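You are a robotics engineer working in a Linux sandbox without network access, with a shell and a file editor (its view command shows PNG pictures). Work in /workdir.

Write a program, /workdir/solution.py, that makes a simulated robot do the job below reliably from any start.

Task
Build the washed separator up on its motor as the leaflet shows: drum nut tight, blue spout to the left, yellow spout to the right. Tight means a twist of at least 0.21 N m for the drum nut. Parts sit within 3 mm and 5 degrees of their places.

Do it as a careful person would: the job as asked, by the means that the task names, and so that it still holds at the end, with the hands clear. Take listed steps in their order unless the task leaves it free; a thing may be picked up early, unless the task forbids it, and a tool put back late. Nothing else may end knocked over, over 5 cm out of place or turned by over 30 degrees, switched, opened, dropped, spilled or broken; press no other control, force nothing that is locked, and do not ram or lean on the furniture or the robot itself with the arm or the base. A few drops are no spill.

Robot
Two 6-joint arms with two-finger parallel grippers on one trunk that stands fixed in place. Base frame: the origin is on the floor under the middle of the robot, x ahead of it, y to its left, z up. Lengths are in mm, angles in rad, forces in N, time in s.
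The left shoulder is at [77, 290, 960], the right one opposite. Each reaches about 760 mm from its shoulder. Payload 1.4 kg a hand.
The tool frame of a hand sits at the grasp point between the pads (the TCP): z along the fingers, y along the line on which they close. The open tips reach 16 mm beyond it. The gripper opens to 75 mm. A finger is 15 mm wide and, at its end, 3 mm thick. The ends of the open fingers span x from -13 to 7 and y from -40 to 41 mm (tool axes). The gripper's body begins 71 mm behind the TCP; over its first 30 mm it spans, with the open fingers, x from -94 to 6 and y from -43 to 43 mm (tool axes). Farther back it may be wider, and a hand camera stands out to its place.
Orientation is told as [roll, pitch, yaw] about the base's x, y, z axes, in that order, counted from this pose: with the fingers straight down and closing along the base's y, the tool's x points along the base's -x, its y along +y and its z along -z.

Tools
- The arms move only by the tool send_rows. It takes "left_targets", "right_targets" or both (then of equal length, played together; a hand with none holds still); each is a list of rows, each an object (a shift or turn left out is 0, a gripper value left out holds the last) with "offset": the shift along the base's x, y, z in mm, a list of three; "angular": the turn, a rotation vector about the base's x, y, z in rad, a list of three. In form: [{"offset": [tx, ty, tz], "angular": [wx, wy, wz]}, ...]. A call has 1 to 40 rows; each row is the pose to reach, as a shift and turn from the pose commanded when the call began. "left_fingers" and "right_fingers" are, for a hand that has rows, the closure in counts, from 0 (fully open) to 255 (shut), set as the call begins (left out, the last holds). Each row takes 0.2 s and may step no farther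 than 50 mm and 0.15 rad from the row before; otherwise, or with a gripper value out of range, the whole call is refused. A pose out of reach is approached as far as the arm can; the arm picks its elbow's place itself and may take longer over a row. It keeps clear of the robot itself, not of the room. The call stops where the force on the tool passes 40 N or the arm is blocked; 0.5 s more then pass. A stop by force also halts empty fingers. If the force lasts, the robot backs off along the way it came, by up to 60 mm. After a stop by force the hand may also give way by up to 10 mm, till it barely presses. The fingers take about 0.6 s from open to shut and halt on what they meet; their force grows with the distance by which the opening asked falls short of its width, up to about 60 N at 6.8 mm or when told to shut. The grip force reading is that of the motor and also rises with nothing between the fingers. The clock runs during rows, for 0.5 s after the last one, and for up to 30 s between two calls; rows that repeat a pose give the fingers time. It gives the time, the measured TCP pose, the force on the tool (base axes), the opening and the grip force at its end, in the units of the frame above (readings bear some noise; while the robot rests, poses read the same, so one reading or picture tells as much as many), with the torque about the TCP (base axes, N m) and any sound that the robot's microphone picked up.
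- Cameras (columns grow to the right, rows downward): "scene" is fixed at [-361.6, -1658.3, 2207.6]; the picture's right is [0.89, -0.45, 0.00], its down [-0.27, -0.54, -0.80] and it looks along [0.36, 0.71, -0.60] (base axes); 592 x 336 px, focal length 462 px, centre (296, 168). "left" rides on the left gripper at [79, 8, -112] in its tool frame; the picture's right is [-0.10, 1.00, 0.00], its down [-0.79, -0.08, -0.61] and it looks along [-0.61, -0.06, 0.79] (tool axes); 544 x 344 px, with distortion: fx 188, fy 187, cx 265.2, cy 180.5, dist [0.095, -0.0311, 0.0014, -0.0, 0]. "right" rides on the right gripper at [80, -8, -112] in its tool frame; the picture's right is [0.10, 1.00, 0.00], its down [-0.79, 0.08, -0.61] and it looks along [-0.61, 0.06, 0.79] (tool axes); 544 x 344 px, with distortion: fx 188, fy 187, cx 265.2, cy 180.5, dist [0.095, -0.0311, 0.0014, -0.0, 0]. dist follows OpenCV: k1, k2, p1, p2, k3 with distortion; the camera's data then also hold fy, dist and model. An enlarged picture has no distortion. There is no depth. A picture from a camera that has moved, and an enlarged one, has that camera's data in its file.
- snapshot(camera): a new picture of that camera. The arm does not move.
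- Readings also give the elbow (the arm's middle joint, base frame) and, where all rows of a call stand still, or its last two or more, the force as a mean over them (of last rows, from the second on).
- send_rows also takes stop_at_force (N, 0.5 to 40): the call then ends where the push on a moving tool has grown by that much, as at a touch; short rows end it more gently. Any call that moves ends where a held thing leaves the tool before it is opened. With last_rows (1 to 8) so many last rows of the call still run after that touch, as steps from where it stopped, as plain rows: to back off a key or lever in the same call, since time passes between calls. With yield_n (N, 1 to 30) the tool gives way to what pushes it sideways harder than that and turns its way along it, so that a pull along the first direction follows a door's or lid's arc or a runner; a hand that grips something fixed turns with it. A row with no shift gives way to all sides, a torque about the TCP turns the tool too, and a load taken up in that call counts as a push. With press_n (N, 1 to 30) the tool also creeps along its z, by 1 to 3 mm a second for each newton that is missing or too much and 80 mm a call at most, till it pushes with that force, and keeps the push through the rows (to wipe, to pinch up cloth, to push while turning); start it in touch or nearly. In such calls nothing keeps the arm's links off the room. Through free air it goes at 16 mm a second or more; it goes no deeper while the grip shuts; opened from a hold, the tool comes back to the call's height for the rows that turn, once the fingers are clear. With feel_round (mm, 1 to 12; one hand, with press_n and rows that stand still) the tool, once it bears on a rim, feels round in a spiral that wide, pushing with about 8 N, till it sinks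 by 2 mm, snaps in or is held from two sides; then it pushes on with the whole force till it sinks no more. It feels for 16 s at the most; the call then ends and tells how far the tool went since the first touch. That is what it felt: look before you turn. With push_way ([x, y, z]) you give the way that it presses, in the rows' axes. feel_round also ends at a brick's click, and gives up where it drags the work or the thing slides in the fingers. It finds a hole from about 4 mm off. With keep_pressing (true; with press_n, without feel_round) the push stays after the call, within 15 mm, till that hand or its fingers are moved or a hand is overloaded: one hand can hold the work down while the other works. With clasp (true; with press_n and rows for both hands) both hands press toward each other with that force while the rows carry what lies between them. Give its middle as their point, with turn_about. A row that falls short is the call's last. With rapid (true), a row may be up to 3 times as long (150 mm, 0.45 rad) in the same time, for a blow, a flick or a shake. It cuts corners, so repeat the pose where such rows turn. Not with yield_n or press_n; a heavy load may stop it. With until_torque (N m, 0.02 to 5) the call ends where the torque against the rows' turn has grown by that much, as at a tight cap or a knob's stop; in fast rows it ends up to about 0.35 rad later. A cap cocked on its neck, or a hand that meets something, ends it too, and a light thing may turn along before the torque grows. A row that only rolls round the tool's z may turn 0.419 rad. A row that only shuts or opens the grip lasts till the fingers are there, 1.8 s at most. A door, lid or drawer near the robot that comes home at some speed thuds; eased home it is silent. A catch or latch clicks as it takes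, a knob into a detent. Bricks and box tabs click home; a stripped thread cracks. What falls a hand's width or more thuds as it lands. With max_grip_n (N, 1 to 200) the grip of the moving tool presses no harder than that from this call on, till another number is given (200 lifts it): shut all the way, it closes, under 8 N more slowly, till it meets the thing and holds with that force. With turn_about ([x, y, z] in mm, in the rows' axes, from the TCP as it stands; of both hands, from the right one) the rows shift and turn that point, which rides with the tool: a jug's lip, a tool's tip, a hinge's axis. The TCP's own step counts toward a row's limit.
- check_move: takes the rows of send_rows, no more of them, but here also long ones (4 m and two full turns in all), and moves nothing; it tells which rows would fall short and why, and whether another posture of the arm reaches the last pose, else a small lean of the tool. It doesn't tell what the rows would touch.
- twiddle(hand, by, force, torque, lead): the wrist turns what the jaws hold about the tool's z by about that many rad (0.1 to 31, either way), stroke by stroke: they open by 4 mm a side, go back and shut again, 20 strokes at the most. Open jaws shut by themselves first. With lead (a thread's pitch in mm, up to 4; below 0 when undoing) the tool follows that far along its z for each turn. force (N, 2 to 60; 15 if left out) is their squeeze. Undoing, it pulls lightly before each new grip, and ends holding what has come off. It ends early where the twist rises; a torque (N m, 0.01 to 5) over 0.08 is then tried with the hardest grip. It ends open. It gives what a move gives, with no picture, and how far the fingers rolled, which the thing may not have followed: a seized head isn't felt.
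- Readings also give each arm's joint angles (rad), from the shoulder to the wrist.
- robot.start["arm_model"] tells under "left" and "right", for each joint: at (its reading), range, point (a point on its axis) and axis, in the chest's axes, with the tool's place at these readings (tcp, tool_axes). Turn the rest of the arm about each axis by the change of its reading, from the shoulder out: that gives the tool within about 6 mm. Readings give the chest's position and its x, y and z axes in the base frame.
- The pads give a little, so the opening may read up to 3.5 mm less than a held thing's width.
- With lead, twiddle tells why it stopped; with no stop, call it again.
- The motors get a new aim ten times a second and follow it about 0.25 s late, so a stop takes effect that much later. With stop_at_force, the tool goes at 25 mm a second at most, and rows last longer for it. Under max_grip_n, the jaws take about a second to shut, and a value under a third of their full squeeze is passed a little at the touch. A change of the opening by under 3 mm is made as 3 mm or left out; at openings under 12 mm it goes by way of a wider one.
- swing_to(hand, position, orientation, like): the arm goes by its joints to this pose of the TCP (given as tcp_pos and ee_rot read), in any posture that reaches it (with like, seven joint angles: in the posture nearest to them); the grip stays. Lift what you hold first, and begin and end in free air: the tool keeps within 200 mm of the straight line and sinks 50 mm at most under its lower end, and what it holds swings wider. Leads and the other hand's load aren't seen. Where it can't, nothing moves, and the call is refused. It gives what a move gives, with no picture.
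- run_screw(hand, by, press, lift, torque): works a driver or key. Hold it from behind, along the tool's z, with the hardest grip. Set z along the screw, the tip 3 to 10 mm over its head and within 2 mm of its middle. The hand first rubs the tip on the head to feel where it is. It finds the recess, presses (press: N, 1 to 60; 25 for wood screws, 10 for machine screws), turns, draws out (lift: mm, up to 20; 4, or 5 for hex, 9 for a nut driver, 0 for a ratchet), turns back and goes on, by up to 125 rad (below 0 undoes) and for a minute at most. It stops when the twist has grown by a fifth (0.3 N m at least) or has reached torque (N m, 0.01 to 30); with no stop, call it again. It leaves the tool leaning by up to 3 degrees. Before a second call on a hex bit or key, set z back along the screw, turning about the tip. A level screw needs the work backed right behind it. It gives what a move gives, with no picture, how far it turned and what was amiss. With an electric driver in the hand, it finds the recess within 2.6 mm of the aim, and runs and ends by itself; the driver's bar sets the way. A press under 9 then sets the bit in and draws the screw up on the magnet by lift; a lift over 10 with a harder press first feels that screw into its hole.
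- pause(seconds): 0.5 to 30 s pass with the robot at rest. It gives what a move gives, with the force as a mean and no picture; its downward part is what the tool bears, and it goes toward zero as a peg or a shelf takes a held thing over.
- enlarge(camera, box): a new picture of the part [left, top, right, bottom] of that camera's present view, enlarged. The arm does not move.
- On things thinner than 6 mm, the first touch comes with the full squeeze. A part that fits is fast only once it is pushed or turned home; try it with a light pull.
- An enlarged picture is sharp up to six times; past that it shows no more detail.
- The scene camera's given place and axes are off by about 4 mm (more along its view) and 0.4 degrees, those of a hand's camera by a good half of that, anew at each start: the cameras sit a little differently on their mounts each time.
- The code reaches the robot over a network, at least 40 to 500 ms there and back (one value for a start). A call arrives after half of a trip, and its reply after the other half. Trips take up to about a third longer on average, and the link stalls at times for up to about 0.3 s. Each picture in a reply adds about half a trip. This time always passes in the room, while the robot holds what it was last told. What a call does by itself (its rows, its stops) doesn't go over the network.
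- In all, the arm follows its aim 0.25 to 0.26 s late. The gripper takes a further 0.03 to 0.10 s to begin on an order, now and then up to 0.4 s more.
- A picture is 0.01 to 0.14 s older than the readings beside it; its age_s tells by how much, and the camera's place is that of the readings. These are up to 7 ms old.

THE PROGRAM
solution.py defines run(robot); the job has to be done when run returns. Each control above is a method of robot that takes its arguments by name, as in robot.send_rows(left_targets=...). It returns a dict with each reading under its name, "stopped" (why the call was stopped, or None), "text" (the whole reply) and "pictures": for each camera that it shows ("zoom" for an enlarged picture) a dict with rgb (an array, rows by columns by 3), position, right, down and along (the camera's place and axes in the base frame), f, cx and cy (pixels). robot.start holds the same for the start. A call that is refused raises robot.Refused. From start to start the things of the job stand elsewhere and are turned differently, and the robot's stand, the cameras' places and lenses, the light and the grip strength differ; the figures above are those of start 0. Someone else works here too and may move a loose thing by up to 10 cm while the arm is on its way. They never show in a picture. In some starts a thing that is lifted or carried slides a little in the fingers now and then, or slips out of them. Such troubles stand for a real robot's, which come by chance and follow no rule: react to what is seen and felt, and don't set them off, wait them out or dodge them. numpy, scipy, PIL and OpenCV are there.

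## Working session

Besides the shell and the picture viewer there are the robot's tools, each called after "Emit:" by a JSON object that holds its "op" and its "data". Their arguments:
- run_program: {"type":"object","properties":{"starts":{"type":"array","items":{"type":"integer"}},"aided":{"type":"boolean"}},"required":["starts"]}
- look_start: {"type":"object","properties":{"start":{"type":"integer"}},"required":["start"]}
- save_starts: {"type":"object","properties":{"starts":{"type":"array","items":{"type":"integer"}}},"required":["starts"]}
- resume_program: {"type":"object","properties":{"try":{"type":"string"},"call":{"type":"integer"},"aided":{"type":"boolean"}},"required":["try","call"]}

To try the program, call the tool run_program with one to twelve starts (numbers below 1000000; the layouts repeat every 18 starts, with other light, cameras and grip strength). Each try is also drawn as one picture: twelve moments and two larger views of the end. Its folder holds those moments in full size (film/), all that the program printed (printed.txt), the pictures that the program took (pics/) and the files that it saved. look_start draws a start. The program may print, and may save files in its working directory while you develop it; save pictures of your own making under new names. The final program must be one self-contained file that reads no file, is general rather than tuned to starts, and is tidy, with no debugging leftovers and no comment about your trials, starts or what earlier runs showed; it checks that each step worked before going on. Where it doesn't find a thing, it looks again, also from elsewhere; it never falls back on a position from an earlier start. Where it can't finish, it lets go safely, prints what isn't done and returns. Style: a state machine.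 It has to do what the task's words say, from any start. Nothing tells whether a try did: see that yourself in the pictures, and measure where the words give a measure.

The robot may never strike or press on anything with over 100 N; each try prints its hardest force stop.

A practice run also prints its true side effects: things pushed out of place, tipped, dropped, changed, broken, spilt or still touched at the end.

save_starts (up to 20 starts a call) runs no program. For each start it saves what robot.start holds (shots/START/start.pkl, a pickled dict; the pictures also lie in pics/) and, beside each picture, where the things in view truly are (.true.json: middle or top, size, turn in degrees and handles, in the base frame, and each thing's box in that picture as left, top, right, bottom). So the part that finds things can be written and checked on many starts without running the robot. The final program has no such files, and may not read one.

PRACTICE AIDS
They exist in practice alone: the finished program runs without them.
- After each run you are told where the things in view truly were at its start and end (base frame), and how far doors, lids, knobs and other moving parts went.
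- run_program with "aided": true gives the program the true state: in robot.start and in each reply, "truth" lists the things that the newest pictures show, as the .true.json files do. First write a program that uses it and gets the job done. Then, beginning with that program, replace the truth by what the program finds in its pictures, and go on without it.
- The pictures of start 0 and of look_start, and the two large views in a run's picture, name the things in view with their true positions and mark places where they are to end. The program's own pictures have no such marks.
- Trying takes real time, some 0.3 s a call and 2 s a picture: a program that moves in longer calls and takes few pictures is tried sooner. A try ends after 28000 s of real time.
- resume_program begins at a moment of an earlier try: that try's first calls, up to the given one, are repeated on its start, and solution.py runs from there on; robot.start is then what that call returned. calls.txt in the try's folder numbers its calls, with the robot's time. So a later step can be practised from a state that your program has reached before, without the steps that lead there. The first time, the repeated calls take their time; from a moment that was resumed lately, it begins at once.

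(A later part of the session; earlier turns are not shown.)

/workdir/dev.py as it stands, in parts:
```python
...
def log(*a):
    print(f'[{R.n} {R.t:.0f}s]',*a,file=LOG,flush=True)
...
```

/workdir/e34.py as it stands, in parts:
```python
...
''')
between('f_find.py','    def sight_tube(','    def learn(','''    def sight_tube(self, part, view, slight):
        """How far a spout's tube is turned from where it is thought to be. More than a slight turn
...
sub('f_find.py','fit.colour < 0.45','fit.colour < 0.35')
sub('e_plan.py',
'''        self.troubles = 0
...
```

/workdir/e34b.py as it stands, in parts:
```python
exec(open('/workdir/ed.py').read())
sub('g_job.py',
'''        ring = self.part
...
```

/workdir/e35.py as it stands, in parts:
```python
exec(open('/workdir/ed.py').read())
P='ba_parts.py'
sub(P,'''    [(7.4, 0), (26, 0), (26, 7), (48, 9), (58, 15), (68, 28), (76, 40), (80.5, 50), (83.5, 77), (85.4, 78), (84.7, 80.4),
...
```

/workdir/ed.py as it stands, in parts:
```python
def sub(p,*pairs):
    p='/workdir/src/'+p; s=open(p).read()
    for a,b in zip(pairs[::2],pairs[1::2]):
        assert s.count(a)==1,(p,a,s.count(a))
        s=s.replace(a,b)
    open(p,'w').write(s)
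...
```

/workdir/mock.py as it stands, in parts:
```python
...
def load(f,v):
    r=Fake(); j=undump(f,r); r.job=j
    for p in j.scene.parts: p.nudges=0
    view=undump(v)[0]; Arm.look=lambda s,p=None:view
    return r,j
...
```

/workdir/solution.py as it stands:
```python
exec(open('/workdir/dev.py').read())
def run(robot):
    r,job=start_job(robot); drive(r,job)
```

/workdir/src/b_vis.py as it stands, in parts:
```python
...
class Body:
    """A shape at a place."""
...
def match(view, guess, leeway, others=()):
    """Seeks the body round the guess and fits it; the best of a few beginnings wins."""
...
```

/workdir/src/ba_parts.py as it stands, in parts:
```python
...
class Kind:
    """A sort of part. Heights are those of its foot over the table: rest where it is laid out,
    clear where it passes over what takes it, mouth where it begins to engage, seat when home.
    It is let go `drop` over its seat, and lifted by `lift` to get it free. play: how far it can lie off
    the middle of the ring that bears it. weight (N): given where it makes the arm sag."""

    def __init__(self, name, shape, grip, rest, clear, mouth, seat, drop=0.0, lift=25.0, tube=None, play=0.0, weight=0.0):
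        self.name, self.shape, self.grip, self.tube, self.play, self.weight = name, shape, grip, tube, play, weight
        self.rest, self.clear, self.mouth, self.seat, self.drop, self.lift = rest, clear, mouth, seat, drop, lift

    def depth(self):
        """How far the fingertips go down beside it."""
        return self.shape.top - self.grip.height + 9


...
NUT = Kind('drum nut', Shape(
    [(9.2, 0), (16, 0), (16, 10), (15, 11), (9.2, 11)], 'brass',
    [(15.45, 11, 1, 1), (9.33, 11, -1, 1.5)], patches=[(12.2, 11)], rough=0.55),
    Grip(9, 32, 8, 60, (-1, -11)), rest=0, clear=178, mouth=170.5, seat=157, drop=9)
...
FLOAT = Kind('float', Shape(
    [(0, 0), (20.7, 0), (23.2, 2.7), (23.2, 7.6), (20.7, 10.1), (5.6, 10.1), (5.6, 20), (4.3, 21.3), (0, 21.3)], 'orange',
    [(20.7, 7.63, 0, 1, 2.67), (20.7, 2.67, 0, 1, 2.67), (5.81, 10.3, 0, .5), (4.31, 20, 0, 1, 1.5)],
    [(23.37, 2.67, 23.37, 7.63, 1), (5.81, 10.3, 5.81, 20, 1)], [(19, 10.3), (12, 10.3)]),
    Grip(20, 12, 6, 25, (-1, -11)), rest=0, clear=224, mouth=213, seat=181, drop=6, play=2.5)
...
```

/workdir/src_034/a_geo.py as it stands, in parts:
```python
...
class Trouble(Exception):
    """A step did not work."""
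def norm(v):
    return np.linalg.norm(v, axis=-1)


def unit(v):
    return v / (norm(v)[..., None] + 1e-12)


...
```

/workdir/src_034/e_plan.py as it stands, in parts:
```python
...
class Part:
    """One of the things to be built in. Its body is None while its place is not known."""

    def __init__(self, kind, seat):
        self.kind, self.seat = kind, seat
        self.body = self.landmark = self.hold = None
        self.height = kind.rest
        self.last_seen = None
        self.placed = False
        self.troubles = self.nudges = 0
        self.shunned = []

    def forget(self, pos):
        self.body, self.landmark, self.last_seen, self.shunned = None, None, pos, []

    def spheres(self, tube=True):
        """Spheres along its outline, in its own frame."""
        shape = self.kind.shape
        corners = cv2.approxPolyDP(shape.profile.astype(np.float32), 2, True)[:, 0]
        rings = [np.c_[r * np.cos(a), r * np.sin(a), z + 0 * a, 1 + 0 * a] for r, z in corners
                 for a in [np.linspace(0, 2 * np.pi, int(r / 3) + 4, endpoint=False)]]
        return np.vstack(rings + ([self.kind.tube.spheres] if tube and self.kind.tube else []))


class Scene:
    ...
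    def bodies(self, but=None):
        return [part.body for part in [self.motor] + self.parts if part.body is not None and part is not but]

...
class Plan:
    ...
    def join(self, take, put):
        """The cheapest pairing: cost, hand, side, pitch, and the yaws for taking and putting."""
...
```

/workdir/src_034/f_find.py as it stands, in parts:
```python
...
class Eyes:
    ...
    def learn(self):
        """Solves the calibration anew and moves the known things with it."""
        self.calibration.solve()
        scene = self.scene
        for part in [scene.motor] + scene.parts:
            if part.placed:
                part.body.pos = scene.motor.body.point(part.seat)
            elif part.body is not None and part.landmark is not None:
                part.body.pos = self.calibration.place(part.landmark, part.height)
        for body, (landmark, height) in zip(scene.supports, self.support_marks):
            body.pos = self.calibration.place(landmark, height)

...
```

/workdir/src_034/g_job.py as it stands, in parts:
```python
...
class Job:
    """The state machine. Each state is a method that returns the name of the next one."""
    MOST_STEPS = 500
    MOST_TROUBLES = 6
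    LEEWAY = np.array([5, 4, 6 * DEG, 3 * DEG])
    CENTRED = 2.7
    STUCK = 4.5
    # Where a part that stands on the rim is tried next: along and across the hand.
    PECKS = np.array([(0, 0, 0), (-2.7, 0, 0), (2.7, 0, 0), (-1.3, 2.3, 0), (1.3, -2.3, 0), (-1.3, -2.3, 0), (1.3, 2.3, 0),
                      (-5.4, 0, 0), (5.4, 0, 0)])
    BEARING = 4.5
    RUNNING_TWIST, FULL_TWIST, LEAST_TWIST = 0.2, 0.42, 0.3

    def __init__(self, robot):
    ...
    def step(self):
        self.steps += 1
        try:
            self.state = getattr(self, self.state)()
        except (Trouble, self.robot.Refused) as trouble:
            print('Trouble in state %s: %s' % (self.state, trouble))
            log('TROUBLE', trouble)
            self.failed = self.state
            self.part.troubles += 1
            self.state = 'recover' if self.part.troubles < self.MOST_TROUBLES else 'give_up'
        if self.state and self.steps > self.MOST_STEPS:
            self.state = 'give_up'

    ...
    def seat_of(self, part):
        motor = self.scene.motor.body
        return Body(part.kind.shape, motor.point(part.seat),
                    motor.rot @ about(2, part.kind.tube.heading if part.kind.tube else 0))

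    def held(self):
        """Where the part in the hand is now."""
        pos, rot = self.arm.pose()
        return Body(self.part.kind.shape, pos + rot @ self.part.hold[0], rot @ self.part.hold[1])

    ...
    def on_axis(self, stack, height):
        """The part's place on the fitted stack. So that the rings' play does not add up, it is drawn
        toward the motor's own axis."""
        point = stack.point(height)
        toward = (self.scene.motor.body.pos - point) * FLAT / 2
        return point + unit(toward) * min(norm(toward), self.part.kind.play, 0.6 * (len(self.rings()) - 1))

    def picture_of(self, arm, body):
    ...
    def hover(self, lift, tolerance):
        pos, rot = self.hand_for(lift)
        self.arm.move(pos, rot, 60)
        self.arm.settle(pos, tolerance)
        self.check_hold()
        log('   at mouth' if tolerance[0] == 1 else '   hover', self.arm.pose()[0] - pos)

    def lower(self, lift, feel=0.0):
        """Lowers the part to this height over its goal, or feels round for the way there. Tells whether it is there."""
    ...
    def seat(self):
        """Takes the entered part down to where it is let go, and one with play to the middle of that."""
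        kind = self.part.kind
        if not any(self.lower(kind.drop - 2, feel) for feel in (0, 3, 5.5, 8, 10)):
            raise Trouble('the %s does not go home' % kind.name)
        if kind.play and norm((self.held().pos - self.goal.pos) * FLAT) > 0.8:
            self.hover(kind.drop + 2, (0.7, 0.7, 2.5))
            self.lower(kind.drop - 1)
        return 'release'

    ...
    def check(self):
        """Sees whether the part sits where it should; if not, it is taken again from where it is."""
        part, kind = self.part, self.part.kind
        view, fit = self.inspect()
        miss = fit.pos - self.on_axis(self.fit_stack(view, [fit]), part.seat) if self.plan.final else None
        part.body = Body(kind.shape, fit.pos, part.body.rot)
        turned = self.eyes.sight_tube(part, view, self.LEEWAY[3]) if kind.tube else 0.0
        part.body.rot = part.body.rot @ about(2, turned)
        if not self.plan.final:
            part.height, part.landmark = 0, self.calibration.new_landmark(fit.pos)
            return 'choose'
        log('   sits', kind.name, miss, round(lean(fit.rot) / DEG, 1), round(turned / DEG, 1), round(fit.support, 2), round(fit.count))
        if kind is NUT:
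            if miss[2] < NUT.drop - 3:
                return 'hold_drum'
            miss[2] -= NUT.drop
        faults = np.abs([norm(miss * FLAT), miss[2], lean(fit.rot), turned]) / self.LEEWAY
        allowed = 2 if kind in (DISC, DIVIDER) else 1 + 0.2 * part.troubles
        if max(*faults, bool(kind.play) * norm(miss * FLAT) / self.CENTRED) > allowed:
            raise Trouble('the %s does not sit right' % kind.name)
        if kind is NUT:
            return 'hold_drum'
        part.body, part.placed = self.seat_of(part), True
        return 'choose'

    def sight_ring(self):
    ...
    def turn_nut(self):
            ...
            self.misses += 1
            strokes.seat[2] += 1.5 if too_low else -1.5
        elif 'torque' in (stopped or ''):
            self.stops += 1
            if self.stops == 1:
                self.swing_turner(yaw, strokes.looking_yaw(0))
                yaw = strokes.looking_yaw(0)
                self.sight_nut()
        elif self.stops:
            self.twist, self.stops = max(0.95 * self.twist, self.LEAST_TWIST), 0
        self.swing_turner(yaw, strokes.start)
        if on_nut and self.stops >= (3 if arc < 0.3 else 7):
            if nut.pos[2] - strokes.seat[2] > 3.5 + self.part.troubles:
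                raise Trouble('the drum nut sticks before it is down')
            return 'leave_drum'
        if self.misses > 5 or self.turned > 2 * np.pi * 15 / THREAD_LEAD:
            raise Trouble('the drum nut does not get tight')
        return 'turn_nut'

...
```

```bash
cd /workdir; cat > e35b.py <<'E'
exec(open('/workdir/ed.py').read())
sub('e_plan.py','''    """One of the things to be built in. Its body is None while its place is not known."""
''','''    """One of the things to be built in. Its body is None while its place is not known.
    offset: how far it was seen to lie off the motor's axis when it was put in."""
''','''        self.height = kind.rest
''','''        self.height, self.offset = kind.rest, np.zeros(3)
''')
sub('f_find.py','part.body.pos = scene.motor.body.point(part.seat)\n','part.body.pos = scene.motor.body.point(part.seat) + part.offset\n')
sub('g_job.py','CENTRED = 2.7','CENTRED = 1.8',
'''        except (Trouble, self.robot.Refused) as trouble:
            print('Trouble in''','''        except (Trouble, ValueError, self.robot.Refused) as trouble:
            print('Trouble in''',
'''        """The part's place on the fitted stack. So that the rings' play does not add up, it is drawn
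        toward the motor's own axis."""
        point = stack.point(height)
        toward = (self.scene.motor.body.pos - point) * FLAT / 2
        return point + unit(toward) * min(norm(toward), self.part.kind.play, 0.6 * (len(self.rings()) - 1))
''','''        """The middle of the topmost ring by the fitted stack; high up, the motor's known place counts too."""
        point, rings = stack.point(height), self.rings()
        toward = (self.scene.motor.body.pos - point) * FLAT / 2
        return point + rings[-1].offset + unit(toward) * min(norm(toward), 0.6 * (len(rings) - 1), 1.5)

    def middle_for(self, part):
        """Where a part with play is to lie: on the motor's axis, so that the rings' play does not add up.
        The float follows its chamber."""
        return self.seat_of(part).pos + (part.kind is FLOAT) * self.rings()[-1].offset
''',
'''        if kind.play and norm((self.held().pos - self.goal.pos) * FLAT) > 0.8:
            self.hover(kind.drop + 2, (0.7, 0.7, 2.5))
            self.lower(kind.drop - 1)
''','''        if kind.loose:
            self.goal.pos = self.middle_for(self.part)
            if norm((self.held().pos - self.goal.pos) * FLAT) > 0.7:
                self.hover(kind.drop + 1, (0.6, 0.6, 2.5))
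''',
'''        if max(*faults, bool(kind.play) * norm(miss * FLAT) / self.CENTRED) > allowed:
            raise Trouble('the %s does not sit right' % kind.name)
        if kind is NUT:
            return 'hold_drum'
        part.body, part.placed = self.seat_of(part), True
        return 'choose'
''','''        if faults.max() > allowed:
            raise Trouble('the %s does not sit right' % kind.name)
        if kind is NUT:
            return 'hold_drum'
        seat = self.seat_of(part)
        if kind.loose:
            guess = Body(kind.shape, seat.pos + (fit.pos - seat.pos) * FLAT)
            middle = match(view, guess, (2, 2, 0.7, 0.004), self.scene.bodies(part)).pos
            log('   middle', kind.name, middle - seat.pos)
            if norm((middle - [seat.pos, self.middle_for(part)]) * FLAT).max() > self.CENTRED * allowed:
                raise Trouble('the %s is off the middle' % kind.name)
            part.offset = 0.7 * (middle - seat.pos) * FLAT
        part.body, part.placed = seat, True
        return 'choose'
''',
'''        elif self.stops:
            self.twist, self.stops = max(0.95 * self.twist, self.LEAST_TWIST), 0
''','''        elif self.stops:
            self.stops = 0
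            if nut.pos[2] - strokes.seat[2] < 0.3:
                self.twist = max(0.95 * self.twist, self.LEAST_TWIST)
''')
sub('ba_parts.py','''play: how far it can lie off
    the middle of the ring that bears it. weight''','''loose: it has play in the ring
    that bears it. weight''',
'tube=None, play=0.0, weight=0.0','tube=None, loose=False, weight=0.0',
'self.play, self.weight = name, shape, grip, tube, play, weight','self.loose, self.weight = name, shape, grip, tube, loose, weight')
import re
s=open('/workdir/src/ba_parts.py').read(); s=re.sub(r'play=[\d.]+','loose=True',s); open('/workdir/src/ba_parts.py','w').write(s)
E
python3 e35b.py; grep -n "\.play\|play=" src/*.py
cat > build.py <<'E'
import glob,re,sys
HEAD='''"""Builds the washed cream separator up on its motor, in the order of the leaflet.

The hands' cameras find the parts and, along the way, measure how far the soft arms are from their
readings. Each part is taken, measured in the hand over its seat, put in and looked at again. For the
drum nut one hand holds the drum while the other turns the nut till the twist stays high.
The class Job is the state machine.
"""
'''
s=HEAD+''.join(open(f).read() for f in sorted(glob.glob('/workdir/src/[a-y]*.py')))
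s=re.sub(r'(?m)^ +log\(.*\n','',s)
s+='''

def run(robot):
    job = Job(robot)
    while job.state:
        job.step()
'''
compile(s,'solution.py','exec')
assert 'truth' not in s
open(sys.argv[1] if len(sys.argv)>1 else '/workdir/solution.py','w').write(s)
print(len(s.split('\n')),'lines; longest',max(map(len,s.split('\n'))))
E
python3 build.py final.py; python3 -m pyflakes final.py 2>&1 | head; cat > mk2.py <<'E'
exec(open('/workdir/mock.py').read().split("if __name__")[0])
for d in ('034_start40','034_start39'):
  for nm in ('spout','chamber','float','bowl','plug'):
    f=sorted(glob.glob(f'runs/{d}/s/*_check_{nm}.pkl'))[-1]; n=int(os.path.basename(f)[:4])
    r,j=load(f,f'runs/{d}/v/{n+1:04d}.pkl'); r.w=0
    for p in [j.scene.motor]+j.scene.parts: p.offset=np.zeros(3)
    j.step(); print(nm,j.state,j.part.offset)
    f=sorted(glob.glob(f'runs/{d}/s/*_align_{nm}.pkl'))[-1]; n=int(os.path.basename(f)[:4])
    r,j=load(f,f'runs/{d}/v/{n+1:04d}.pkl'); r.w=j.arm.opening
    for p in [j.scene.motor]+j.scene.parts: p.offset=np.zeros(3)
    for _ in range(4): j.step()
    print(nm,j.state,r.n)
E
python3 mk2.py 2>&1 | cut -c1-150 | grep -v "^   \(hover\|at m\|ins\|held\|tube\)"
```

```text
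2250 lines; longest 126
python3.13: No module named pyflakes
   sits yellow spout [1.79 1.5  0.61] 0.1 -0.1 0.96 404
   middle yellow spout [ 2.01  1.2  -0.27]
Trouble in state check: the yellow spout is off the middle
TROUBLE the yellow spout is off the middle
spout recover [0. 0. 0.]
   axis [ 1.61 -0.2   0.39]
spout check 6
   sits float chamber [-0.    0.86  2.32] 0.1 0.0 0.75 394
   middle float chamber [ 0.77  1.35 -0.12]
chamber choose [ 0.54  0.94 -0.  ]
   axis [ 2.2   1.06 -0.91]
chamber check 8
   sits float [-0.01  1.71 -0.76] 1.1 0.0 0.76 80
   middle float [-0.2   2.07 -0.12]
Trouble in state check: the float is off the middle
TROUBLE the float is off the middle
float recover [0. 0. 0.]
   axis [0.53 1.72 0.04]
float check 14
   sits milk bowl [-0.54  1.1  -1.45] 0.1 0.0 0.89 369
   middle milk bowl [-0.47  1.76 -0.43]
Trouble in state check: the milk bowl is off the middle
TROUBLE the milk bowl is off the middle
bowl recover [0. 0. 0.]
   axis [0.79 3.09 0.74]
bowl check 11
   sits milk plug [-1.1   0.43  0.25] 0.8 0.0 0.85 119
   middle milk plug [-0.44  1.53  0.  ]
plug choose [-0.31  1.07  0.  ]
   axis [-0.7   2.29 -0.4 ]
plug check 7
   sits yellow spout [ 1.3  -0.01  2.08] 0.1 -0.3 0.93 408
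   middle yellow spout [ 2.59 -1.3   0.16]
Trouble in state check: the yellow spout is off the middle
TROUBLE the yellow spout is off the middle
spout recover [0. 0. 0.]
   axis [ 2.33 -0.97  0.47]
spout check 11
   sits float chamber [ 0.72 -0.12  1.03] 0.0 0.0 0.84 396
   middle float chamber [ 2.61 -0.46  0.75]
Trouble in state check: the float chamber is off the middle
TROUBLE the float chamber is off the middle
chamber recover [0. 0. 0.]
Traceback (most recent call last):
  File "/workdir/mk2.py", line 9, in <module>
    r,j=load(f,f'runs/{d}/v/{n+1:04d}.pkl'); r.w=j.arm.opening
        ~~~~^^^^^^^^^^^^^^^^^^^^^^^^^^^^^^^
  File "<string>", line 24, in load
  File "<string>", line 36, in undump
FileNotFoundError: [Errno 2] No such file or directory: 'runs/034_start39/v/0577.pkl'
```

```bash
cd /workdir; python3 build.py; cp -r src src_035; du -sh runs; df -h /workdir | tail -1
```

```text
2250 lines; longest 126
8.3G	runs
/dev/vda        252G  9.8G   72G  13% /
```

Emit:
{"op": "run_program", "data": {"starts": [100,101,102,103,104,105,106,107,108,109,110,111], "aided": false}}

```text
start 100: the program ran to its end; ended at 1092 s after 612 calls; force stops 0; side effects: none; picture: runs/035_start100/film.png
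truly, at the start (base frame, mm): drum base middle [464.0, 329.0, 771.0], turned -149.0 degrees; rubber ring middle [526.0, -261.0, 752.0], turned -98.0 degrees; cone disc middle [475.0, 12.0, 758.0], turned -98.0 degrees; cone disc middle [463.0, -75.0, 758.0], turned -98.0 degrees; cone disc middle [451.0, -162.0, 758.0], turned -98.0 degrees; cone disc middle [439.0, -250.0, 758.0], turned -98.0 degrees; cone disc middle [562.0, 0.0, 758.0], turned -98.0 degrees; cone disc middle [550.0, -87.0, 758.0], turned -98.0 degrees; dividing disc middle [538.0, -174.0, 763.0], turned -98.0 degrees; drum cover middle [318.0, 36.0, 754.0], turned -109.0 degrees; skim milk spout middle [338.0, 343.0, 747.0], turned 89.0 degrees; cream spout middle [632.0, 284.0, 755.0], turned -92.0 degrees; float chamber middle [352.0, 551.0, 751.0], turned 62.0 degrees; float middle [285.0, -65.0, 741.0], turned -120.0 degrees; milk bowl middle [605.0, 532.0, 769.0], turned -155.0 degrees; milk plug middle [326.0, -238.0, 780.0], turned -120.0 degrees
truly, at the end (base frame, mm): drum base middle [495.0, 150.0, 858.0], turned 177.0 degrees; cone disc middle [495.0, 150.0, 851.0], turned -86.0 degrees; cone disc middle [495.0, 151.0, 854.0], turned -79.0 degrees; cone disc middle [496.0, 150.0, 860.0], turned -71.0 degrees; cone disc middle [495.0, 150.0, 848.0], turned -102.0 degrees; cone disc middle [495.0, 150.0, 845.0], turned -94.0 degrees; dividing disc middle [496.0, 150.0, 868.0], turned -70.0 degrees; drum cover middle [495.0, 150.0, 863.0], turned -87.0 degrees; skim milk spout middle [495.0, 189.0, 846.0], turned 90.0 degrees; cream spout middle [495.0, 111.0, 882.0], turned -91.0 degrees; float middle [495.0, 149.0, 922.0], turned -70.0 degrees; milk bowl middle [493.0, 150.0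, 974.0], turned 148.0 degrees; milk plug middle [494.0, 150.0, 985.0], turned -75.0 degrees; drum nut middle [495.0, 150.0, 893.0], turned -102.0 degrees; plug stand middle [325.0, -238.0, 742.0], turned -120.0 degrees
Trouble in state check: the float is off the middle
Trouble in state check: the milk plug is off the middle
Trouble in state check: the milk plug is off the middle
Trouble in state check: the milk plug is off the middle
The separator is built.

start 101: the program ran to its end; ended at 1047 s after 665 calls; force stops 0; side effects: none; picture: runs/035_start101/film.png
truly, at the start (base frame, mm): drum base middle [405.0, 140.0, 771.0], turned -128.0 degrees; rubber ring middle [619.0, -324.0, 752.0], turned -87.0 degrees; cone disc middle [515.0, -66.0, 758.0], turned -87.0 degrees; cone disc middle [521.0, -154.0, 758.0], turned -87.0 degrees; cone disc middle [526.0, -242.0, 758.0], turned -87.0 degrees; cone disc middle [531.0, -329.0, 758.0], turned -87.0 degrees; cone disc middle [603.0, -61.0, 758.0], turned -87.0 degrees; cone disc middle [608.0, -149.0, 758.0], turned -87.0 degrees; dividing disc middle [614.0, -236.0, 763.0], turned -87.0 degrees; drum cover middle [400.0, 9.0, 754.0], turned 108.0 degrees; skim milk spout middle [412.0, 325.0, 747.0], turned 72.0 degrees; cream spout middle [626.0, 272.0, 755.0], turned -27.0 degrees; float chamber middle [470.0, 528.0, 751.0], turned -83.0 degrees; float middle [397.0, -353.0, 741.0], turned 179.0 degrees; milk bowl middle [664.0, 538.0, 769.0], turned -13.0 degrees; milk plug middle [317.0, -282.0, 780.0], turned -94.0 degrees
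truly, at the end (base frame, mm): drum base middle [544.0, 100.0, 858.0], turned -92.0 degrees; cone disc middle [545.0, 99.0, 857.0], turned -71.0 degrees; cone disc middle [545.0, 99.0, 860.0], turned -47.0 degrees; cone disc middle [545.0, 99.0, 851.0], turned -39.0 degrees; cone disc middle [545.0, 99.0, 845.0], turned -73.0 degrees; drum cover middle [544.0, 99.0, 863.0], turned 123.0 degrees; skim milk spout middle [545.0, 138.0, 846.0], turned 92.0 degrees; cream spout middle [546.0, 60.0, 882.0], turned -87.0 degrees; float chamber middle [545.0, 99.0, 922.0], turned -137.0 degrees; float middle [547.0, 100.0, 922.0], turned 179.0 degrees; milk bowl middle [546.0, 98.0, 974.0], turned -72.0 degrees; milk plug middle [545.0, 98.0, 985.0], turned -49.0 degrees; drum nut middle [544.0, 100.0, 893.0], turned -155.0 degrees; plug stand middle [317.0, -281.0, 742.0], turned -94.0 degrees
Trouble in state approach: the drum base is not where it was
The separator is built.

start 102: the program ran to its end; ended at 1079 s after 659 calls; force stops 0; side effects: none; picture: runs/035_start102/film.png
truly, at the start (base frame, mm): drum base middle [441.0, 148.0, 771.0], turned -25.0 degrees; rubber ring middle [612.0, -303.0, 752.0], turned -84.0 degrees; cone disc middle [496.0, -50.0, 758.0], turned -84.0 degrees; cone disc middle [506.0, -137.0, 758.0], turned -84.0 degrees; cone disc middle [515.0, -225.0, 758.0], turned -84.0 degrees; cone disc middle [524.0, -312.0, 758.0], turned -84.0 degrees; cone disc middle [584.0, -40.0, 758.0], turned -84.0 degrees; cone disc middle [593.0, -128.0, 758.0], turned -84.0 degrees; dividing disc middle [602.0, -215.0, 763.0], turned -84.0 degrees; drum cover middle [332.0, 97.0, 754.0], turned 95.0 degrees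; skim milk spout middle [375.0, 304.0, 747.0], turned 90.0 degrees; cream spout middle [715.0, 260.0, 755.0], turned 171.0 degrees; float chamber middle [365.0, 477.0, 751.0], turned 95.0 degrees; float middle [448.0, -425.0, 741.0], turned 160.0 degrees; milk bowl middle [661.0, 508.0, 769.0], turned -113.0 degrees; milk plug middle [340.0, -275.0, 780.0], turned -94.0 degrees
truly, at the end (base frame, mm): drum base middle [544.0, 99.0, 858.0], turned -29.0 degrees; skim milk spout middle [546.0, 138.0, 846.0], turned 90.0 degrees; cream spout middle [544.0, 59.0, 882.0], turned -91.0 degrees; float chamber middle [544.0, 99.0, 922.0], turned 42.0 degrees; milk bowl middle [543.0, 99.0, 974.0], turned -164.0 degrees; milk plug middle [543.0, 99.0, 985.0], turned -50.0 degrees; plug stand middle [338.0, -271.0, 742.0], turned -94.0 degrees
Trouble in state check: the milk plug is off the middle
The separator is built.

start 103: the program ran to its end; ended at 1022 s after 637 calls; force stops 0; side effects: none; picture: runs/035_start103/film.png
truly, at the start (base frame, mm): drum base middle [352.0, 136.0, 771.0], turned 115.0 degrees; rubber ring middle [578.0, -308.0, 752.0], turned -91.0 degrees; cone disc middle [495.0, -42.0, 758.0], turned -91.0 degrees; cone disc middle [494.0, -130.0, 758.0], turned -91.0 degrees; cone disc middle [492.0, -218.0, 758.0], turned -91.0 degrees; cone disc middle [490.0, -306.0, 758.0], turned -91.0 degrees; cone disc middle [583.0, -44.0, 758.0], turned -91.0 degrees; cone disc middle [582.0, -132.0, 758.0], turned -91.0 degrees; dividing disc middle [580.0, -220.0, 763.0], turned -91.0 degrees; drum cover middle [348.0, 31.0, 754.0], turned -106.0 degrees; skim milk spout middle [382.0, 308.0, 747.0], turned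 93.0 degrees; cream spout middle [616.0, 296.0, 755.0], turned 18.0 degrees; float chamber middle [428.0, 540.0, 751.0], turned -48.0 degrees; float middle [378.0, -212.0, 741.0], turned 42.0 degrees; milk bowl middle [692.0, 527.0, 769.0], turned -82.0 degrees; milk plug middle [354.0, -302.0, 780.0], turned -119.0 degrees
truly, at the end (base frame, mm): skim milk spout middle [545.0, 139.0, 846.0], turned 90.0 degrees; cream spout middle [545.0, 61.0, 882.0], turned -91.0 degrees; float chamber middle [545.0, 100.0, 922.0], turned -100.0 degrees; milk bowl middle [545.0, 99.0, 974.0], turned -156.0 degrees; milk plug middle [544.0, 99.0, 985.0], turned -75.0 degrees; plug stand middle [353.0, -300.0, 742.0], turned -119.0 degrees
Trouble in state check: the float is off the middle
The separator is built.

start 104: the program ran to its end; ended at 925 s after 601 calls; force stops 0; side effects: none; picture: runs/035_start104/film.png
truly, at the start (base frame, mm): drum base middle [359.0, 130.0, 771.0], turned 118.0 degrees; rubber ring middle [563.0, -288.0, 752.0], turned -93.0 degrees; cone disc middle [490.0, -19.0, 758.0], turned -93.0 degrees; cone disc middle [485.0, -107.0, 758.0], turned -93.0 degrees; cone disc middle [480.0, -195.0, 758.0], turned -93.0 degrees; cone disc middle [475.0, -283.0, 758.0], turned -93.0 degrees; cone disc middle [578.0, -25.0, 758.0], turned -93.0 degrees; cone disc middle [573.0, -112.0, 758.0], turned -93.0 degrees; dividing disc middle [568.0, -200.0, 763.0], turned -93.0 degrees; drum cover middle [324.0, -24.0, 754.0], turned -161.0 degrees; skim milk spout middle [375.0, 354.0, 747.0], turned 90.0 degrees; cream spout middle [644.0, 367.0, 755.0], turned -13.0 degrees; float chamber middle [394.0, 532.0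, 751.0], turned -176.0 degrees; float middle [354.0, -146.0, 741.0], turned -154.0 degrees; milk bowl middle [590.0, 592.0, 769.0], turned -144.0 degrees; milk plug middle [376.0, -235.0, 780.0], turned -95.0 degrees
truly, at the end (base frame, mm): skim milk spout middle [545.0, 189.0, 846.0], turned 91.0 degrees; cream spout middle [545.0, 112.0, 882.0], turned -90.0 degrees; float chamber middle [545.0, 150.0, 922.0], turned 132.0 degrees; milk bowl middle [544.0, 150.0, 974.0], turned 170.0 degrees; milk plug middle [545.0, 150.0, 985.0], turned -49.0 degrees; drum nut middle [545.0, 150.0, 893.0], turned -164.0 degrees; plug stand middle [376.0, -235.0, 742.0], turned -95.0 degrees
The separator is built.

start 105: the program ran to its end; ended at 1006 s after 598 calls; force stops 0; side effects: none; picture: runs/035_start105/film.png
truly, at the start (base frame, mm): drum base middle [433.0, 118.0, 771.0], turned -29.0 degrees; rubber ring middle [625.0, -330.0, 752.0], turned -83.0 degrees; cone disc middle [504.0, -80.0, 758.0], turned -83.0 degrees; cone disc middle [516.0, -167.0, 758.0], turned -83.0 degrees; cone disc middle [527.0, -254.0, 758.0], turned -83.0 degrees; cone disc middle [538.0, -342.0, 758.0], turned -83.0 degrees; cone disc middle [592.0, -69.0, 758.0], turned -83.0 degrees; cone disc middle [603.0, -156.0, 758.0], turned -83.0 degrees; dividing disc middle [614.0, -243.0, 763.0], turned -83.0 degrees; drum cover middle [390.0, 12.0, 754.0], turned 1.0 degrees; skim milk spout middle [393.0, 304.0, 747.0], turned 88.0 degrees; cream spout middle [577.0, 257.0, 755.0], turned -3.0 degrees; float chamber middle [464.0, 510.0, 751.0], turned -154.0 degrees; float middle [339.0, -77.0, 741.0], turned 78.0 degrees; milk bowl middle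 [687.0, 562.0, 769.0], turned 104.0 degrees; milk plug middle [399.0, -255.0, 780.0], turned -73.0 degrees
truly, at the end (base frame, mm): drum base middle [545.0, 100.0, 858.0], turned -21.0 degrees; drum cover middle [544.0, 100.0, 863.0], turned 15.0 degrees; skim milk spout middle [545.0, 139.0, 846.0], turned 90.0 degrees; cream spout middle [545.0, 61.0, 882.0], turned -90.0 degrees; float chamber middle [546.0, 101.0, 922.0], turned 154.0 degrees; milk bowl middle [546.0, 100.0, 974.0], turned 88.0 degrees; milk plug middle [546.0, 100.0, 985.0], turned -36.0 degrees; drum nut middle [545.0, 100.0, 893.0], turned -32.0 degrees; plug stand middle [398.0, -254.0, 742.0], turned -74.0 degrees
Trouble in state approach: the blue spout is not where it was
Trouble in state carry: the arm was stopped: stopped in row 5 (left hand): the held thing left the tool; the commanded pose is now the measured one
The separator is built.

start 106: the program ran to its end; ended at 1183 s after 742 calls; force stops 0; side effects: none; picture: runs/035_start106/film.png
truly, at the start (base frame, mm): drum base middle [369.0, 185.0, 771.0], turned -94.0 degrees; rubber ring middle [570.0, -274.0, 752.0], turned -92.0 degrees; cone disc middle [490.0, -7.0, 758.0], turned -92.0 degrees; cone disc middle [487.0, -95.0, 758.0], turned -92.0 degrees; cone disc middle [485.0, -183.0, 758.0], turned -92.0 degrees; cone disc middle [482.0, -271.0, 758.0], turned -92.0 degrees; cone disc middle [578.0, -10.0, 758.0], turned -92.0 degrees; cone disc middle [575.0, -98.0, 758.0], turned -92.0 degrees; dividing disc middle [572.0, -186.0, 763.0], turned -92.0 degrees; drum cover middle [377.0, 92.0, 754.0], turned -9.0 degrees; skim milk spout middle [394.0, 351.0, 747.0],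 turned 81.0 degrees; cream spout middle [597.0, 291.0, 755.0], turned 161.0 degrees; float chamber middle [415.0, 653.0, 751.0], turned -105.0 degrees; float middle [357.0, -97.0, 741.0], turned -123.0 degrees; milk bowl middle [685.0, 589.0, 769.0], turned 59.0 degrees; milk plug middle [362.0, -188.0, 780.0], turned -64.0 degrees
truly, at the end (base frame, mm): skim milk spout middle [545.0, 189.0, 846.0], turned 89.0 degrees; cream spout middle [543.0, 111.0, 882.0], turned -90.0 degrees; float chamber middle [544.0, 151.0, 922.0], turned -165.0 degrees; milk bowl middle [545.0, 151.0, 974.0], turned -21.0 degrees; milk plug middle [545.0, 151.0, 985.0], turned -19.0 degrees; plug stand middle [361.0, -187.0, 742.0], turned -65.0 degrees
Trouble in state insert: the dividing disc does not go in
Trouble in state carry: a pose is out of reach
Trouble in state seat: the dividing disc does not go home
Trouble in state seat: the yellow spout does not go home
Trouble in state carry: a pose is out of reach
Trouble in state check: the float is off the middle
Trouble in state check: the float is off the middle
Trouble in state check: the milk bowl is off the middle
The separator is built.

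start 107: the program ran to its end; ended at 1063 s after 594 calls; force stops 0; side effects: none; picture: runs/035_start107/film.png
truly, at the start (base frame, mm): drum base middle [314.0, 184.0, 771.0], turned 14.0 degrees; rubber ring middle [568.0, -247.0, 752.0], turned -87.0 degrees; cone disc middle [468.0, 13.0, 758.0], turned -87.0 degrees; cone disc middle [472.0, -75.0, 758.0], turned -87.0 degrees; cone disc middle [476.0, -163.0, 758.0], turned -87.0 degrees; cone disc middle [480.0, -251.0, 758.0], turned -87.0 degrees; cone disc middle [556.0, 17.0, 758.0], turned -87.0 degrees; cone disc middle [560.0, -71.0, 758.0], turned -87.0 degrees; dividing disc middle [564.0, -159.0, 763.0], turned -87.0 degrees; drum cover middle [348.0, 14.0, 754.0], turned 19.0 degrees; skim milk spout middle [367.0, 357.0, 747.0], turned 74.0 degrees; cream spout middle [622.0, 326.0, 755.0], turned -169.0 degrees; float chamber middle [327.0, 564.0, 751.0], turned 51.0 degrees; float middle [380.0, -351.0, 741.0], turned -155.0 degrees; milk bowl middle [643.0, 564.0, 769.0], turned 16.0 degrees; milk plug middle [352.0, -202.0, 780.0], turned -89.0 degrees
truly, at the end (base frame, mm): skim milk spout middle [496.0, 190.0, 846.0], turned 89.0 degrees; cream spout middle [494.0, 112.0, 882.0], turned -91.0 degrees; float chamber middle [495.0, 151.0, 922.0], turned -16.0 degrees; milk bowl middle [495.0, 151.0, 974.0], turned -74.0 degrees; milk plug middle [495.0, 151.0, 985.0], turned -51.0 degrees; plug stand middle [352.0, -200.0, 742.0], turned -89.0 degrees
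The separator is built.

start 108: the program ran to its end; ended at 1214 s after 731 calls; force stops 0; side effects: none; picture: runs/035_start108/film.png
truly, at the start (base frame, mm): drum base middle [345.0, 120.0, 771.0], turned -114.0 degrees; rubber ring middle [607.0, -365.0, 752.0], turned -89.0 degrees; cone disc middle [513.0, -103.0, 758.0], turned -89.0 degrees; cone disc middle [515.0, -191.0, 758.0], turned -89.0 degrees; cone disc middle [517.0, -278.0, 758.0], turned -89.0 degrees; cone disc middle [519.0, -366.0, 758.0], turned -89.0 degrees; cone disc middle [601.0, -101.0, 758.0], turned -89.0 degrees; cone disc middle [603.0, -189.0, 758.0], turned -89.0 degrees; dividing disc middle [605.0, -277.0, 763.0], turned -89.0 degrees; drum cover middle [339.0, -24.0, 754.0], turned -107.0 degrees; skim milk spout middle [423.0, 337.0, 747.0], turned 89.0 degrees; cream spout middle [741.0, 218.0, 755.0], turned 1.0 degrees; float chamber middle [345.0, 565.0, 751.0], turned 143.0 degrees; float middle [409.0, -380.0, 741.0], turned 45.0 degrees; milk bowl middle [618.0, 567.0, 769.0], turned 147.0 degrees; milk plug middle [399.0, -225.0, 780.0], turned -78.0 degrees
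truly, at the end (base frame, mm): drum base middle [545.0, 100.0, 858.0], turned -111.0 degrees; drum cover middle [545.0, 101.0, 863.0], turned -76.0 degrees; skim milk spout middle [545.0, 138.0, 846.0], turned 91.0 degrees; cream spout middle [546.0, 60.0, 882.0], turned -89.0 degrees; float chamber middle [545.0, 100.0, 922.0], turned 76.0 degrees; milk bowl middle [546.0, 100.0, 974.0], turned 108.0 degrees; milk plug middle [546.0, 99.0, 985.0], turned -40.0 degrees; drum nut middle [545.0, 100.0, 893.0], turned -99.0 degrees; plug stand middle [399.0, -224.0, 742.0], turned -78.0 degrees
Trouble in state insert: the cone disc does not go in
Trouble in state carry: the arm was stopped: stopped in row 6 (left hand): the held thing left the tool; the commanded pose is now the measured one
Trouble in state carry: the arm was stopped: stopped in row 5 (left hand): the held thing left the tool; the commanded pose is now the measured one
Trouble in state check: the float is off the middle
Trouble in state check: the milk plug is off the middle
The separator is built.

start 109: the program ran to its end; ended at 645 s after 427 calls; force stops 0; side effects: gs drum on the floor; picture: runs/035_start109/film.png
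truly, at the start (base frame, mm): drum base middle [398.0, 138.0, 771.0], turned 57.0 degrees; rubber ring middle [555.0, -309.0, 752.0], turned -97.0 degrees; cone disc middle [500.0, -36.0, 758.0], turned -97.0 degrees; cone disc middle [489.0, -123.0, 758.0], turned -97.0 degrees; cone disc middle [478.0, -211.0, 758.0], turned -97.0 degrees; cone disc middle [467.0, -298.0, 758.0], turned -97.0 degrees; cone disc middle [587.0, -47.0, 758.0], turned -97.0 degrees; cone disc middle [576.0, -134.0, 758.0], turned -97.0 degrees; dividing disc middle [565.0, -222.0, 763.0], turned -97.0 degrees; drum cover middle [358.0, 9.0, 754.0], turned -84.0 degrees; skim milk spout middle [348.0, 346.0, 747.0], turned 90.0 degrees; cream spout middle [713.0, 226.0, 755.0], turned 20.0 degrees; float chamber middle [413.0, 589.0, 751.0], turned -86.0 degrees; float middle [306.0, -112.0, 741.0], turned -142.0 degrees; milk bowl middle [609.0, 441.0, 769.0], turned 14.0 degrees; milk plug middle [355.0, -266.0, 780.0], turned -112.0 degrees
truly, at the end (base frame, mm): cone disc middle [500.0, -36.0, 758.0], turned -97.0 degrees; cone disc middle [489.0, -123.0, 758.0], turned -97.0 degrees; cone disc middle [478.0, -211.0, 758.0], turned -97.0 degrees; cone disc middle [467.0, -298.0, 758.0], turned -97.0 degrees; cone disc middle [587.0, -47.0, 758.0], turned -97.0 degrees; cone disc middle [576.0, -134.0, 758.0], turned -97.0 degrees; dividing disc middle [565.0, -222.0, 763.0], turned -97.0 degrees; drum cover middle [358.0, 9.0, 754.0], turned -84.0 degrees; skim milk spout middle [348.0, 346.0, 747.0], turned 90.0 degrees; cream spout middle [713.0, 226.0, 755.0], turned 20.0 degrees; float chamber middle [413.0, 589.0, 751.0], turned -86.0 degrees; float middle [306.0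, -112.0, 741.0], turned -142.0 degrees; milk bowl middle [609.0, 441.0, 769.0], turned 14.0 degrees; milk plug middle [355.0, -266.0, 780.0], turned -112.0 degrees; drum nut middle [384.0, -133.0, 735.0], turned 15.0 degrees; plug stand middle [355.0, -266.0, 742.0], turned -112.0 degrees
Trouble in state check: the rubber ring is not in its place
Trouble in state search: the rubber ring is not to be seen
Trouble in state search: the rubber ring is not to be seen
Trouble in state search: the rubber ring is not to be seen
Trouble in state search: the rubber ring is not to be seen
Trouble in state search: the rubber ring is not to be seen
Not done: rubber ring, cone disc, cone disc, cone disc, cone disc, cone disc, cone disc, dividing disc, drum cover, drum nut, blue spout, yellow spout, float chamber, float, milk bowl, milk plug.

start 110: the program ran to its end; ended at 1347 s after 780 calls; force stops 0; side effects: none; picture: runs/035_start110/film.png
truly, at the start (base frame, mm): drum base middle [380.0, 136.0, 771.0], turned 129.0 degrees; rubber ring middle [570.0, -333.0, 752.0], turned -95.0 degrees; cone disc middle [507.0, -62.0, 758.0], turned -95.0 degrees; cone disc middle [499.0, -149.0, 758.0], turned -95.0 degrees; cone disc middle [491.0, -237.0, 758.0], turned -95.0 degrees; cone disc middle [482.0, -324.0, 758.0], turned -95.0 degrees; cone disc middle [595.0, -70.0, 758.0], turned -95.0 degrees; cone disc middle [587.0, -158.0, 758.0], turned -95.0 degrees; dividing disc middle [578.0, -245.0, 763.0], turned -95.0 degrees; drum cover middle [348.0, -143.0, 754.0], turned -6.0 degrees; skim milk spout middle [408.0, 331.0, 747.0], turned 98.0 degrees; cream spout middle [687.0, 234.0, 755.0], turned -10.0 degrees; float chamber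 middle [477.0, 550.0, 751.0], turned 146.0 degrees; float middle [395.0, -411.0, 741.0], turned 101.0 degrees; milk bowl middle [662.0, 429.0, 769.0], turned 3.0 degrees; milk plug middle [326.0, -285.0, 780.0], turned -66.0 degrees
truly, at the end (base frame, mm): skim milk spout middle [542.0, 139.0, 846.0], turned 93.0 degrees; cream spout middle [544.0, 62.0, 882.0], turned -90.0 degrees; float chamber middle [545.0, 101.0, 922.0], turned 93.0 degrees; float middle [545.0, 101.0, 922.0], turned 109.0 degrees; milk bowl middle [545.0, 101.0, 974.0], turned -34.0 degrees; milk plug middle [545.0, 100.0, 985.0], turned -20.0 degrees; plug stand middle [326.0, -283.0, 742.0], turned -66.0 degrees
Trouble in state check: the yellow spout is off the middle
The separator is built.

start 111: the program ran to its end; ended at 1002 s after 657 calls; force stops 0; side effects: none; picture: runs/035_start111/film.png
truly, at the start (base frame, mm): drum base middle [431.0, 150.0, 771.0], turned 164.0 degrees; rubber ring middle [590.0, -349.0, 752.0], turned -81.0 degrees; cone disc middle [463.0, -101.0, 758.0], turned -81.0 degrees; cone disc middle [477.0, -188.0, 758.0], turned -81.0 degrees; cone disc middle [490.0, -275.0, 758.0], turned -81.0 degrees; cone disc middle [503.0, -362.0, 758.0], turned -81.0 degrees; cone disc middle [550.0, -88.0, 758.0], turned -81.0 degrees; cone disc middle [564.0, -175.0, 758.0], turned -81.0 degrees; dividing disc middle [577.0, -262.0, 763.0], turned -81.0 degrees; drum cover middle [380.0, 34.0, 754.0], turned -64.0 degrees; skim milk spout middle [462.0, 285.0, 747.0], turned -2.0 degrees; cream spout middle [690.0, 303.0, 755.0], turned 4.0 degrees; float chamber middle [371.0, 526.0, 751.0], turned -49.0 degrees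; float middle [332.0, -364.0, 741.0], turned 146.0 degrees; milk bowl middle [688.0, 488.0, 769.0], turned 105.0 degrees; milk plug middle [347.0, -245.0, 780.0], turned -94.0 degrees
truly, at the end (base frame, mm): skim milk spout middle [545.0, 139.0, 846.0], turned 91.0 degrees; cream spout middle [547.0, 61.0, 882.0], turned -88.0 degrees; float chamber middle [545.0, 101.0, 922.0], turned -109.0 degrees; milk bowl middle [545.0, 101.0, 974.0], turned 85.0 degrees; milk plug middle [545.0, 101.0, 985.0], turned -56.0 degrees; plug stand middle [346.0, -244.0, 742.0], turned -94.0 degrees; drying board middle [526.0, -225.0, 750.0], turned -81.0 degrees
Trouble in state check: the milk plug is off the middle
The separator is built.
```

```bash
cd /workdir; ls runs/035_start109 runs/035_start109/film; ls runs/035_start109/pics | grep png | tr '\n' ' ' | cut -c1-2500; head -3 runs/035_start109/calls.txt | cut -c1-400; sed -n 95,150p runs/035_start109/calls.txt | cut -c1-200
```

```text
runs/035_start109:
calls.txt
film
film.png
pics
printed.txt
solution.py

runs/035_start109/film:
00_0s.png
01_24s.png
02_54s.png
03_89s.png
04_117s.png
05_152s.png
06_197s.png
07_247s.png
08_313s.png
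09_439s.png
10_547s.png
11_645s.png
000_left.png 000_right.png 000_scene.png 002_left.png 003_zoom.png 007_right.png 008_zoom.png 011_right.png 012_zoom.png 014_right.png 015_zoom.png 019_left.png 020_zoom.png 024_zoom.png 027_zoom.png 029_zoom.png 031_zoom.png 035_zoom.png 038_zoom.png 040_zoom.png 042_zoom.png 046_right.png 047_zoom.png 048_zoom.png 049_zoom.png 050_zoom.png 051_zoom.png 053_zoom.png 054_zoom.png 055_zoom.png 056_zoom.png 057_zoom.png 058_zoom.png 059_zoom.png 060_zoom.png 061_zoom.png 062_zoom.png 064_right.png 065_zoom.png 066_zoom.png 067_zoom.png 072_left.png 073_zoom.png 074_zoom.png 076_left.png 077_zoom.png 080_zoom.png 082_zoom.png 093_zoom.png 103_zoom.png 107_zoom.png 109_zoom.png 116_zoom.png 126_zoom.png 130_zoom.png 132_zoom.png 145_zoom.png 149_zoom.png 151_zoom.png 162_zoom.png 166_zoom.png 170_zoom.png 172_zoom.png 181_zoom.png 185_zoom.png 187_zoom.png 190_zoom.png 193_zoom.png 196_zoom.png 200_zoom.png 201_zoom.png 205_zoom.png 207_zoom.png 210_zoom.png 212_zoom.png 216_zoom.png 219_zoom.png 224_left.png 226_left.png 228_left.png 229_zoom.png 230_zoom.png 234_right.png 235_zoom.png 236_zoom.png 238_right.png 239_zoom.png 240_zoom.png 243_left.png 245_left.png 249_right.png 251_right.png 254_left.png 256_left.png 259_right.png 261_right.png 264_right.png 267_left.png 268_zoom.png 270_left.png 272_left.png 274_left.png 275_zoom.png 278_left.png 280_left.png 281_zoom.png 284_right.png 285_zoom.png 286_zoom.png 288_right.png 289_zoom.png 290_zoom.png 294_left.png 296_left.png 299_right.png 301_right.png 304_left.png 306_left.png 310_right.png 312_right.png 314_right.png 317_left.png 318_zoom.png 320_left.png 322_left.png 325_left.png 327_left.png 329_left.png 330_zoom.png 331_zoom.png 334_right.png 335_zoom.png 337_right.png 338_zoom.png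 341_left.png 344_left.png 347_right.png 349_right.png 352_left.png 354_left.png 355_zoom.png 356_zoom.png 359_right.png 360_zoom.png 361_zoom.png 363_right.png 366_right.png 369_left.png 370_zoom.png 372_left.png 374_left.png 376_left.png 378_left.png 380_left.png 381_zoom.png 385_right.png 386_zoom.png 387_zoom.png 389_right.png 392_left.png 394_left.png 397_right.png 399_right.png 402_left.png 405_left.png 408_right.png 410_right.png 412_right.png 415_left.png 416_zoom.png 417_zoom.png 419_left.png 421_left.png 424_left.png 426_left.png 428_left.png 429_zoom.png 430_zoom.png 433_right.png 434_zoom.png 435_zoom.png 437_right.png 438_zoom.png 439_zoom.png 442_left.png 444_left.png 448_right.png 450_right.png 453_left.png 455_
1 2.0 s send_rows
2 2.0 s snapshot
3 3.0 s enlarge
95 111.5 s send_rows
96 113.0 s send_rows
97 116.9 s send_rows
98 116.9 s enlarge
99 118.3 s send_rows
100 119.2 s send_rows
101 121.0 s send_rows
102 121.9 s send_rows
103 123.5 s send_rows
104 124.6 s send_rows
105 125.5 s send_rows
106 127.7 s send_rows
107 127.8 s enlarge
108 132.7 s send_rows
109 136.5 s send_rows
110 136.5 s enlarge
111 138.8 s send_rows
112 138.9 s enlarge
113 140.4 s send_rows
114 141.3 s send_rows
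115 142.3 s send_rows
116 143.2 s send_rows
117 144.2 s send_rows
118 145.1 s send_rows
119 146.9 s send_rows
120 152.4 s send_rows
121 153.4 s send_rows
122 156.1 s send_rows
123 156.2 s enlarge
124 160.1 s send_rows
125 164.9 s send_rows
126 165.0 s enlarge
127 167.3 s send_rows
128 167.3 s enlarge
129 168.9 s send_rows
130 169.8 s send_rows
131 170.8 s send_rows
132 171.7 s send_rows
133 172.7 s send_rows
134 174.4 s send_rows
135 175.8 s send_rows
136 176.7 s send_rows
137 179.5 s send_rows
138 179.5 s enlarge
139 184.4 s send_rows
140 188.0 s send_rows
141 188.1 s enlarge
142 191.8 s send_rows
143 196.5 s send_rows
144 196.6 s enlarge
145 198.9 s send_rows
146 199.0 s enlarge
147 200.5 s send_rows
148 201.5 s send_rows
149 202.4 s send_rows
150 204.2 s send_rows
```

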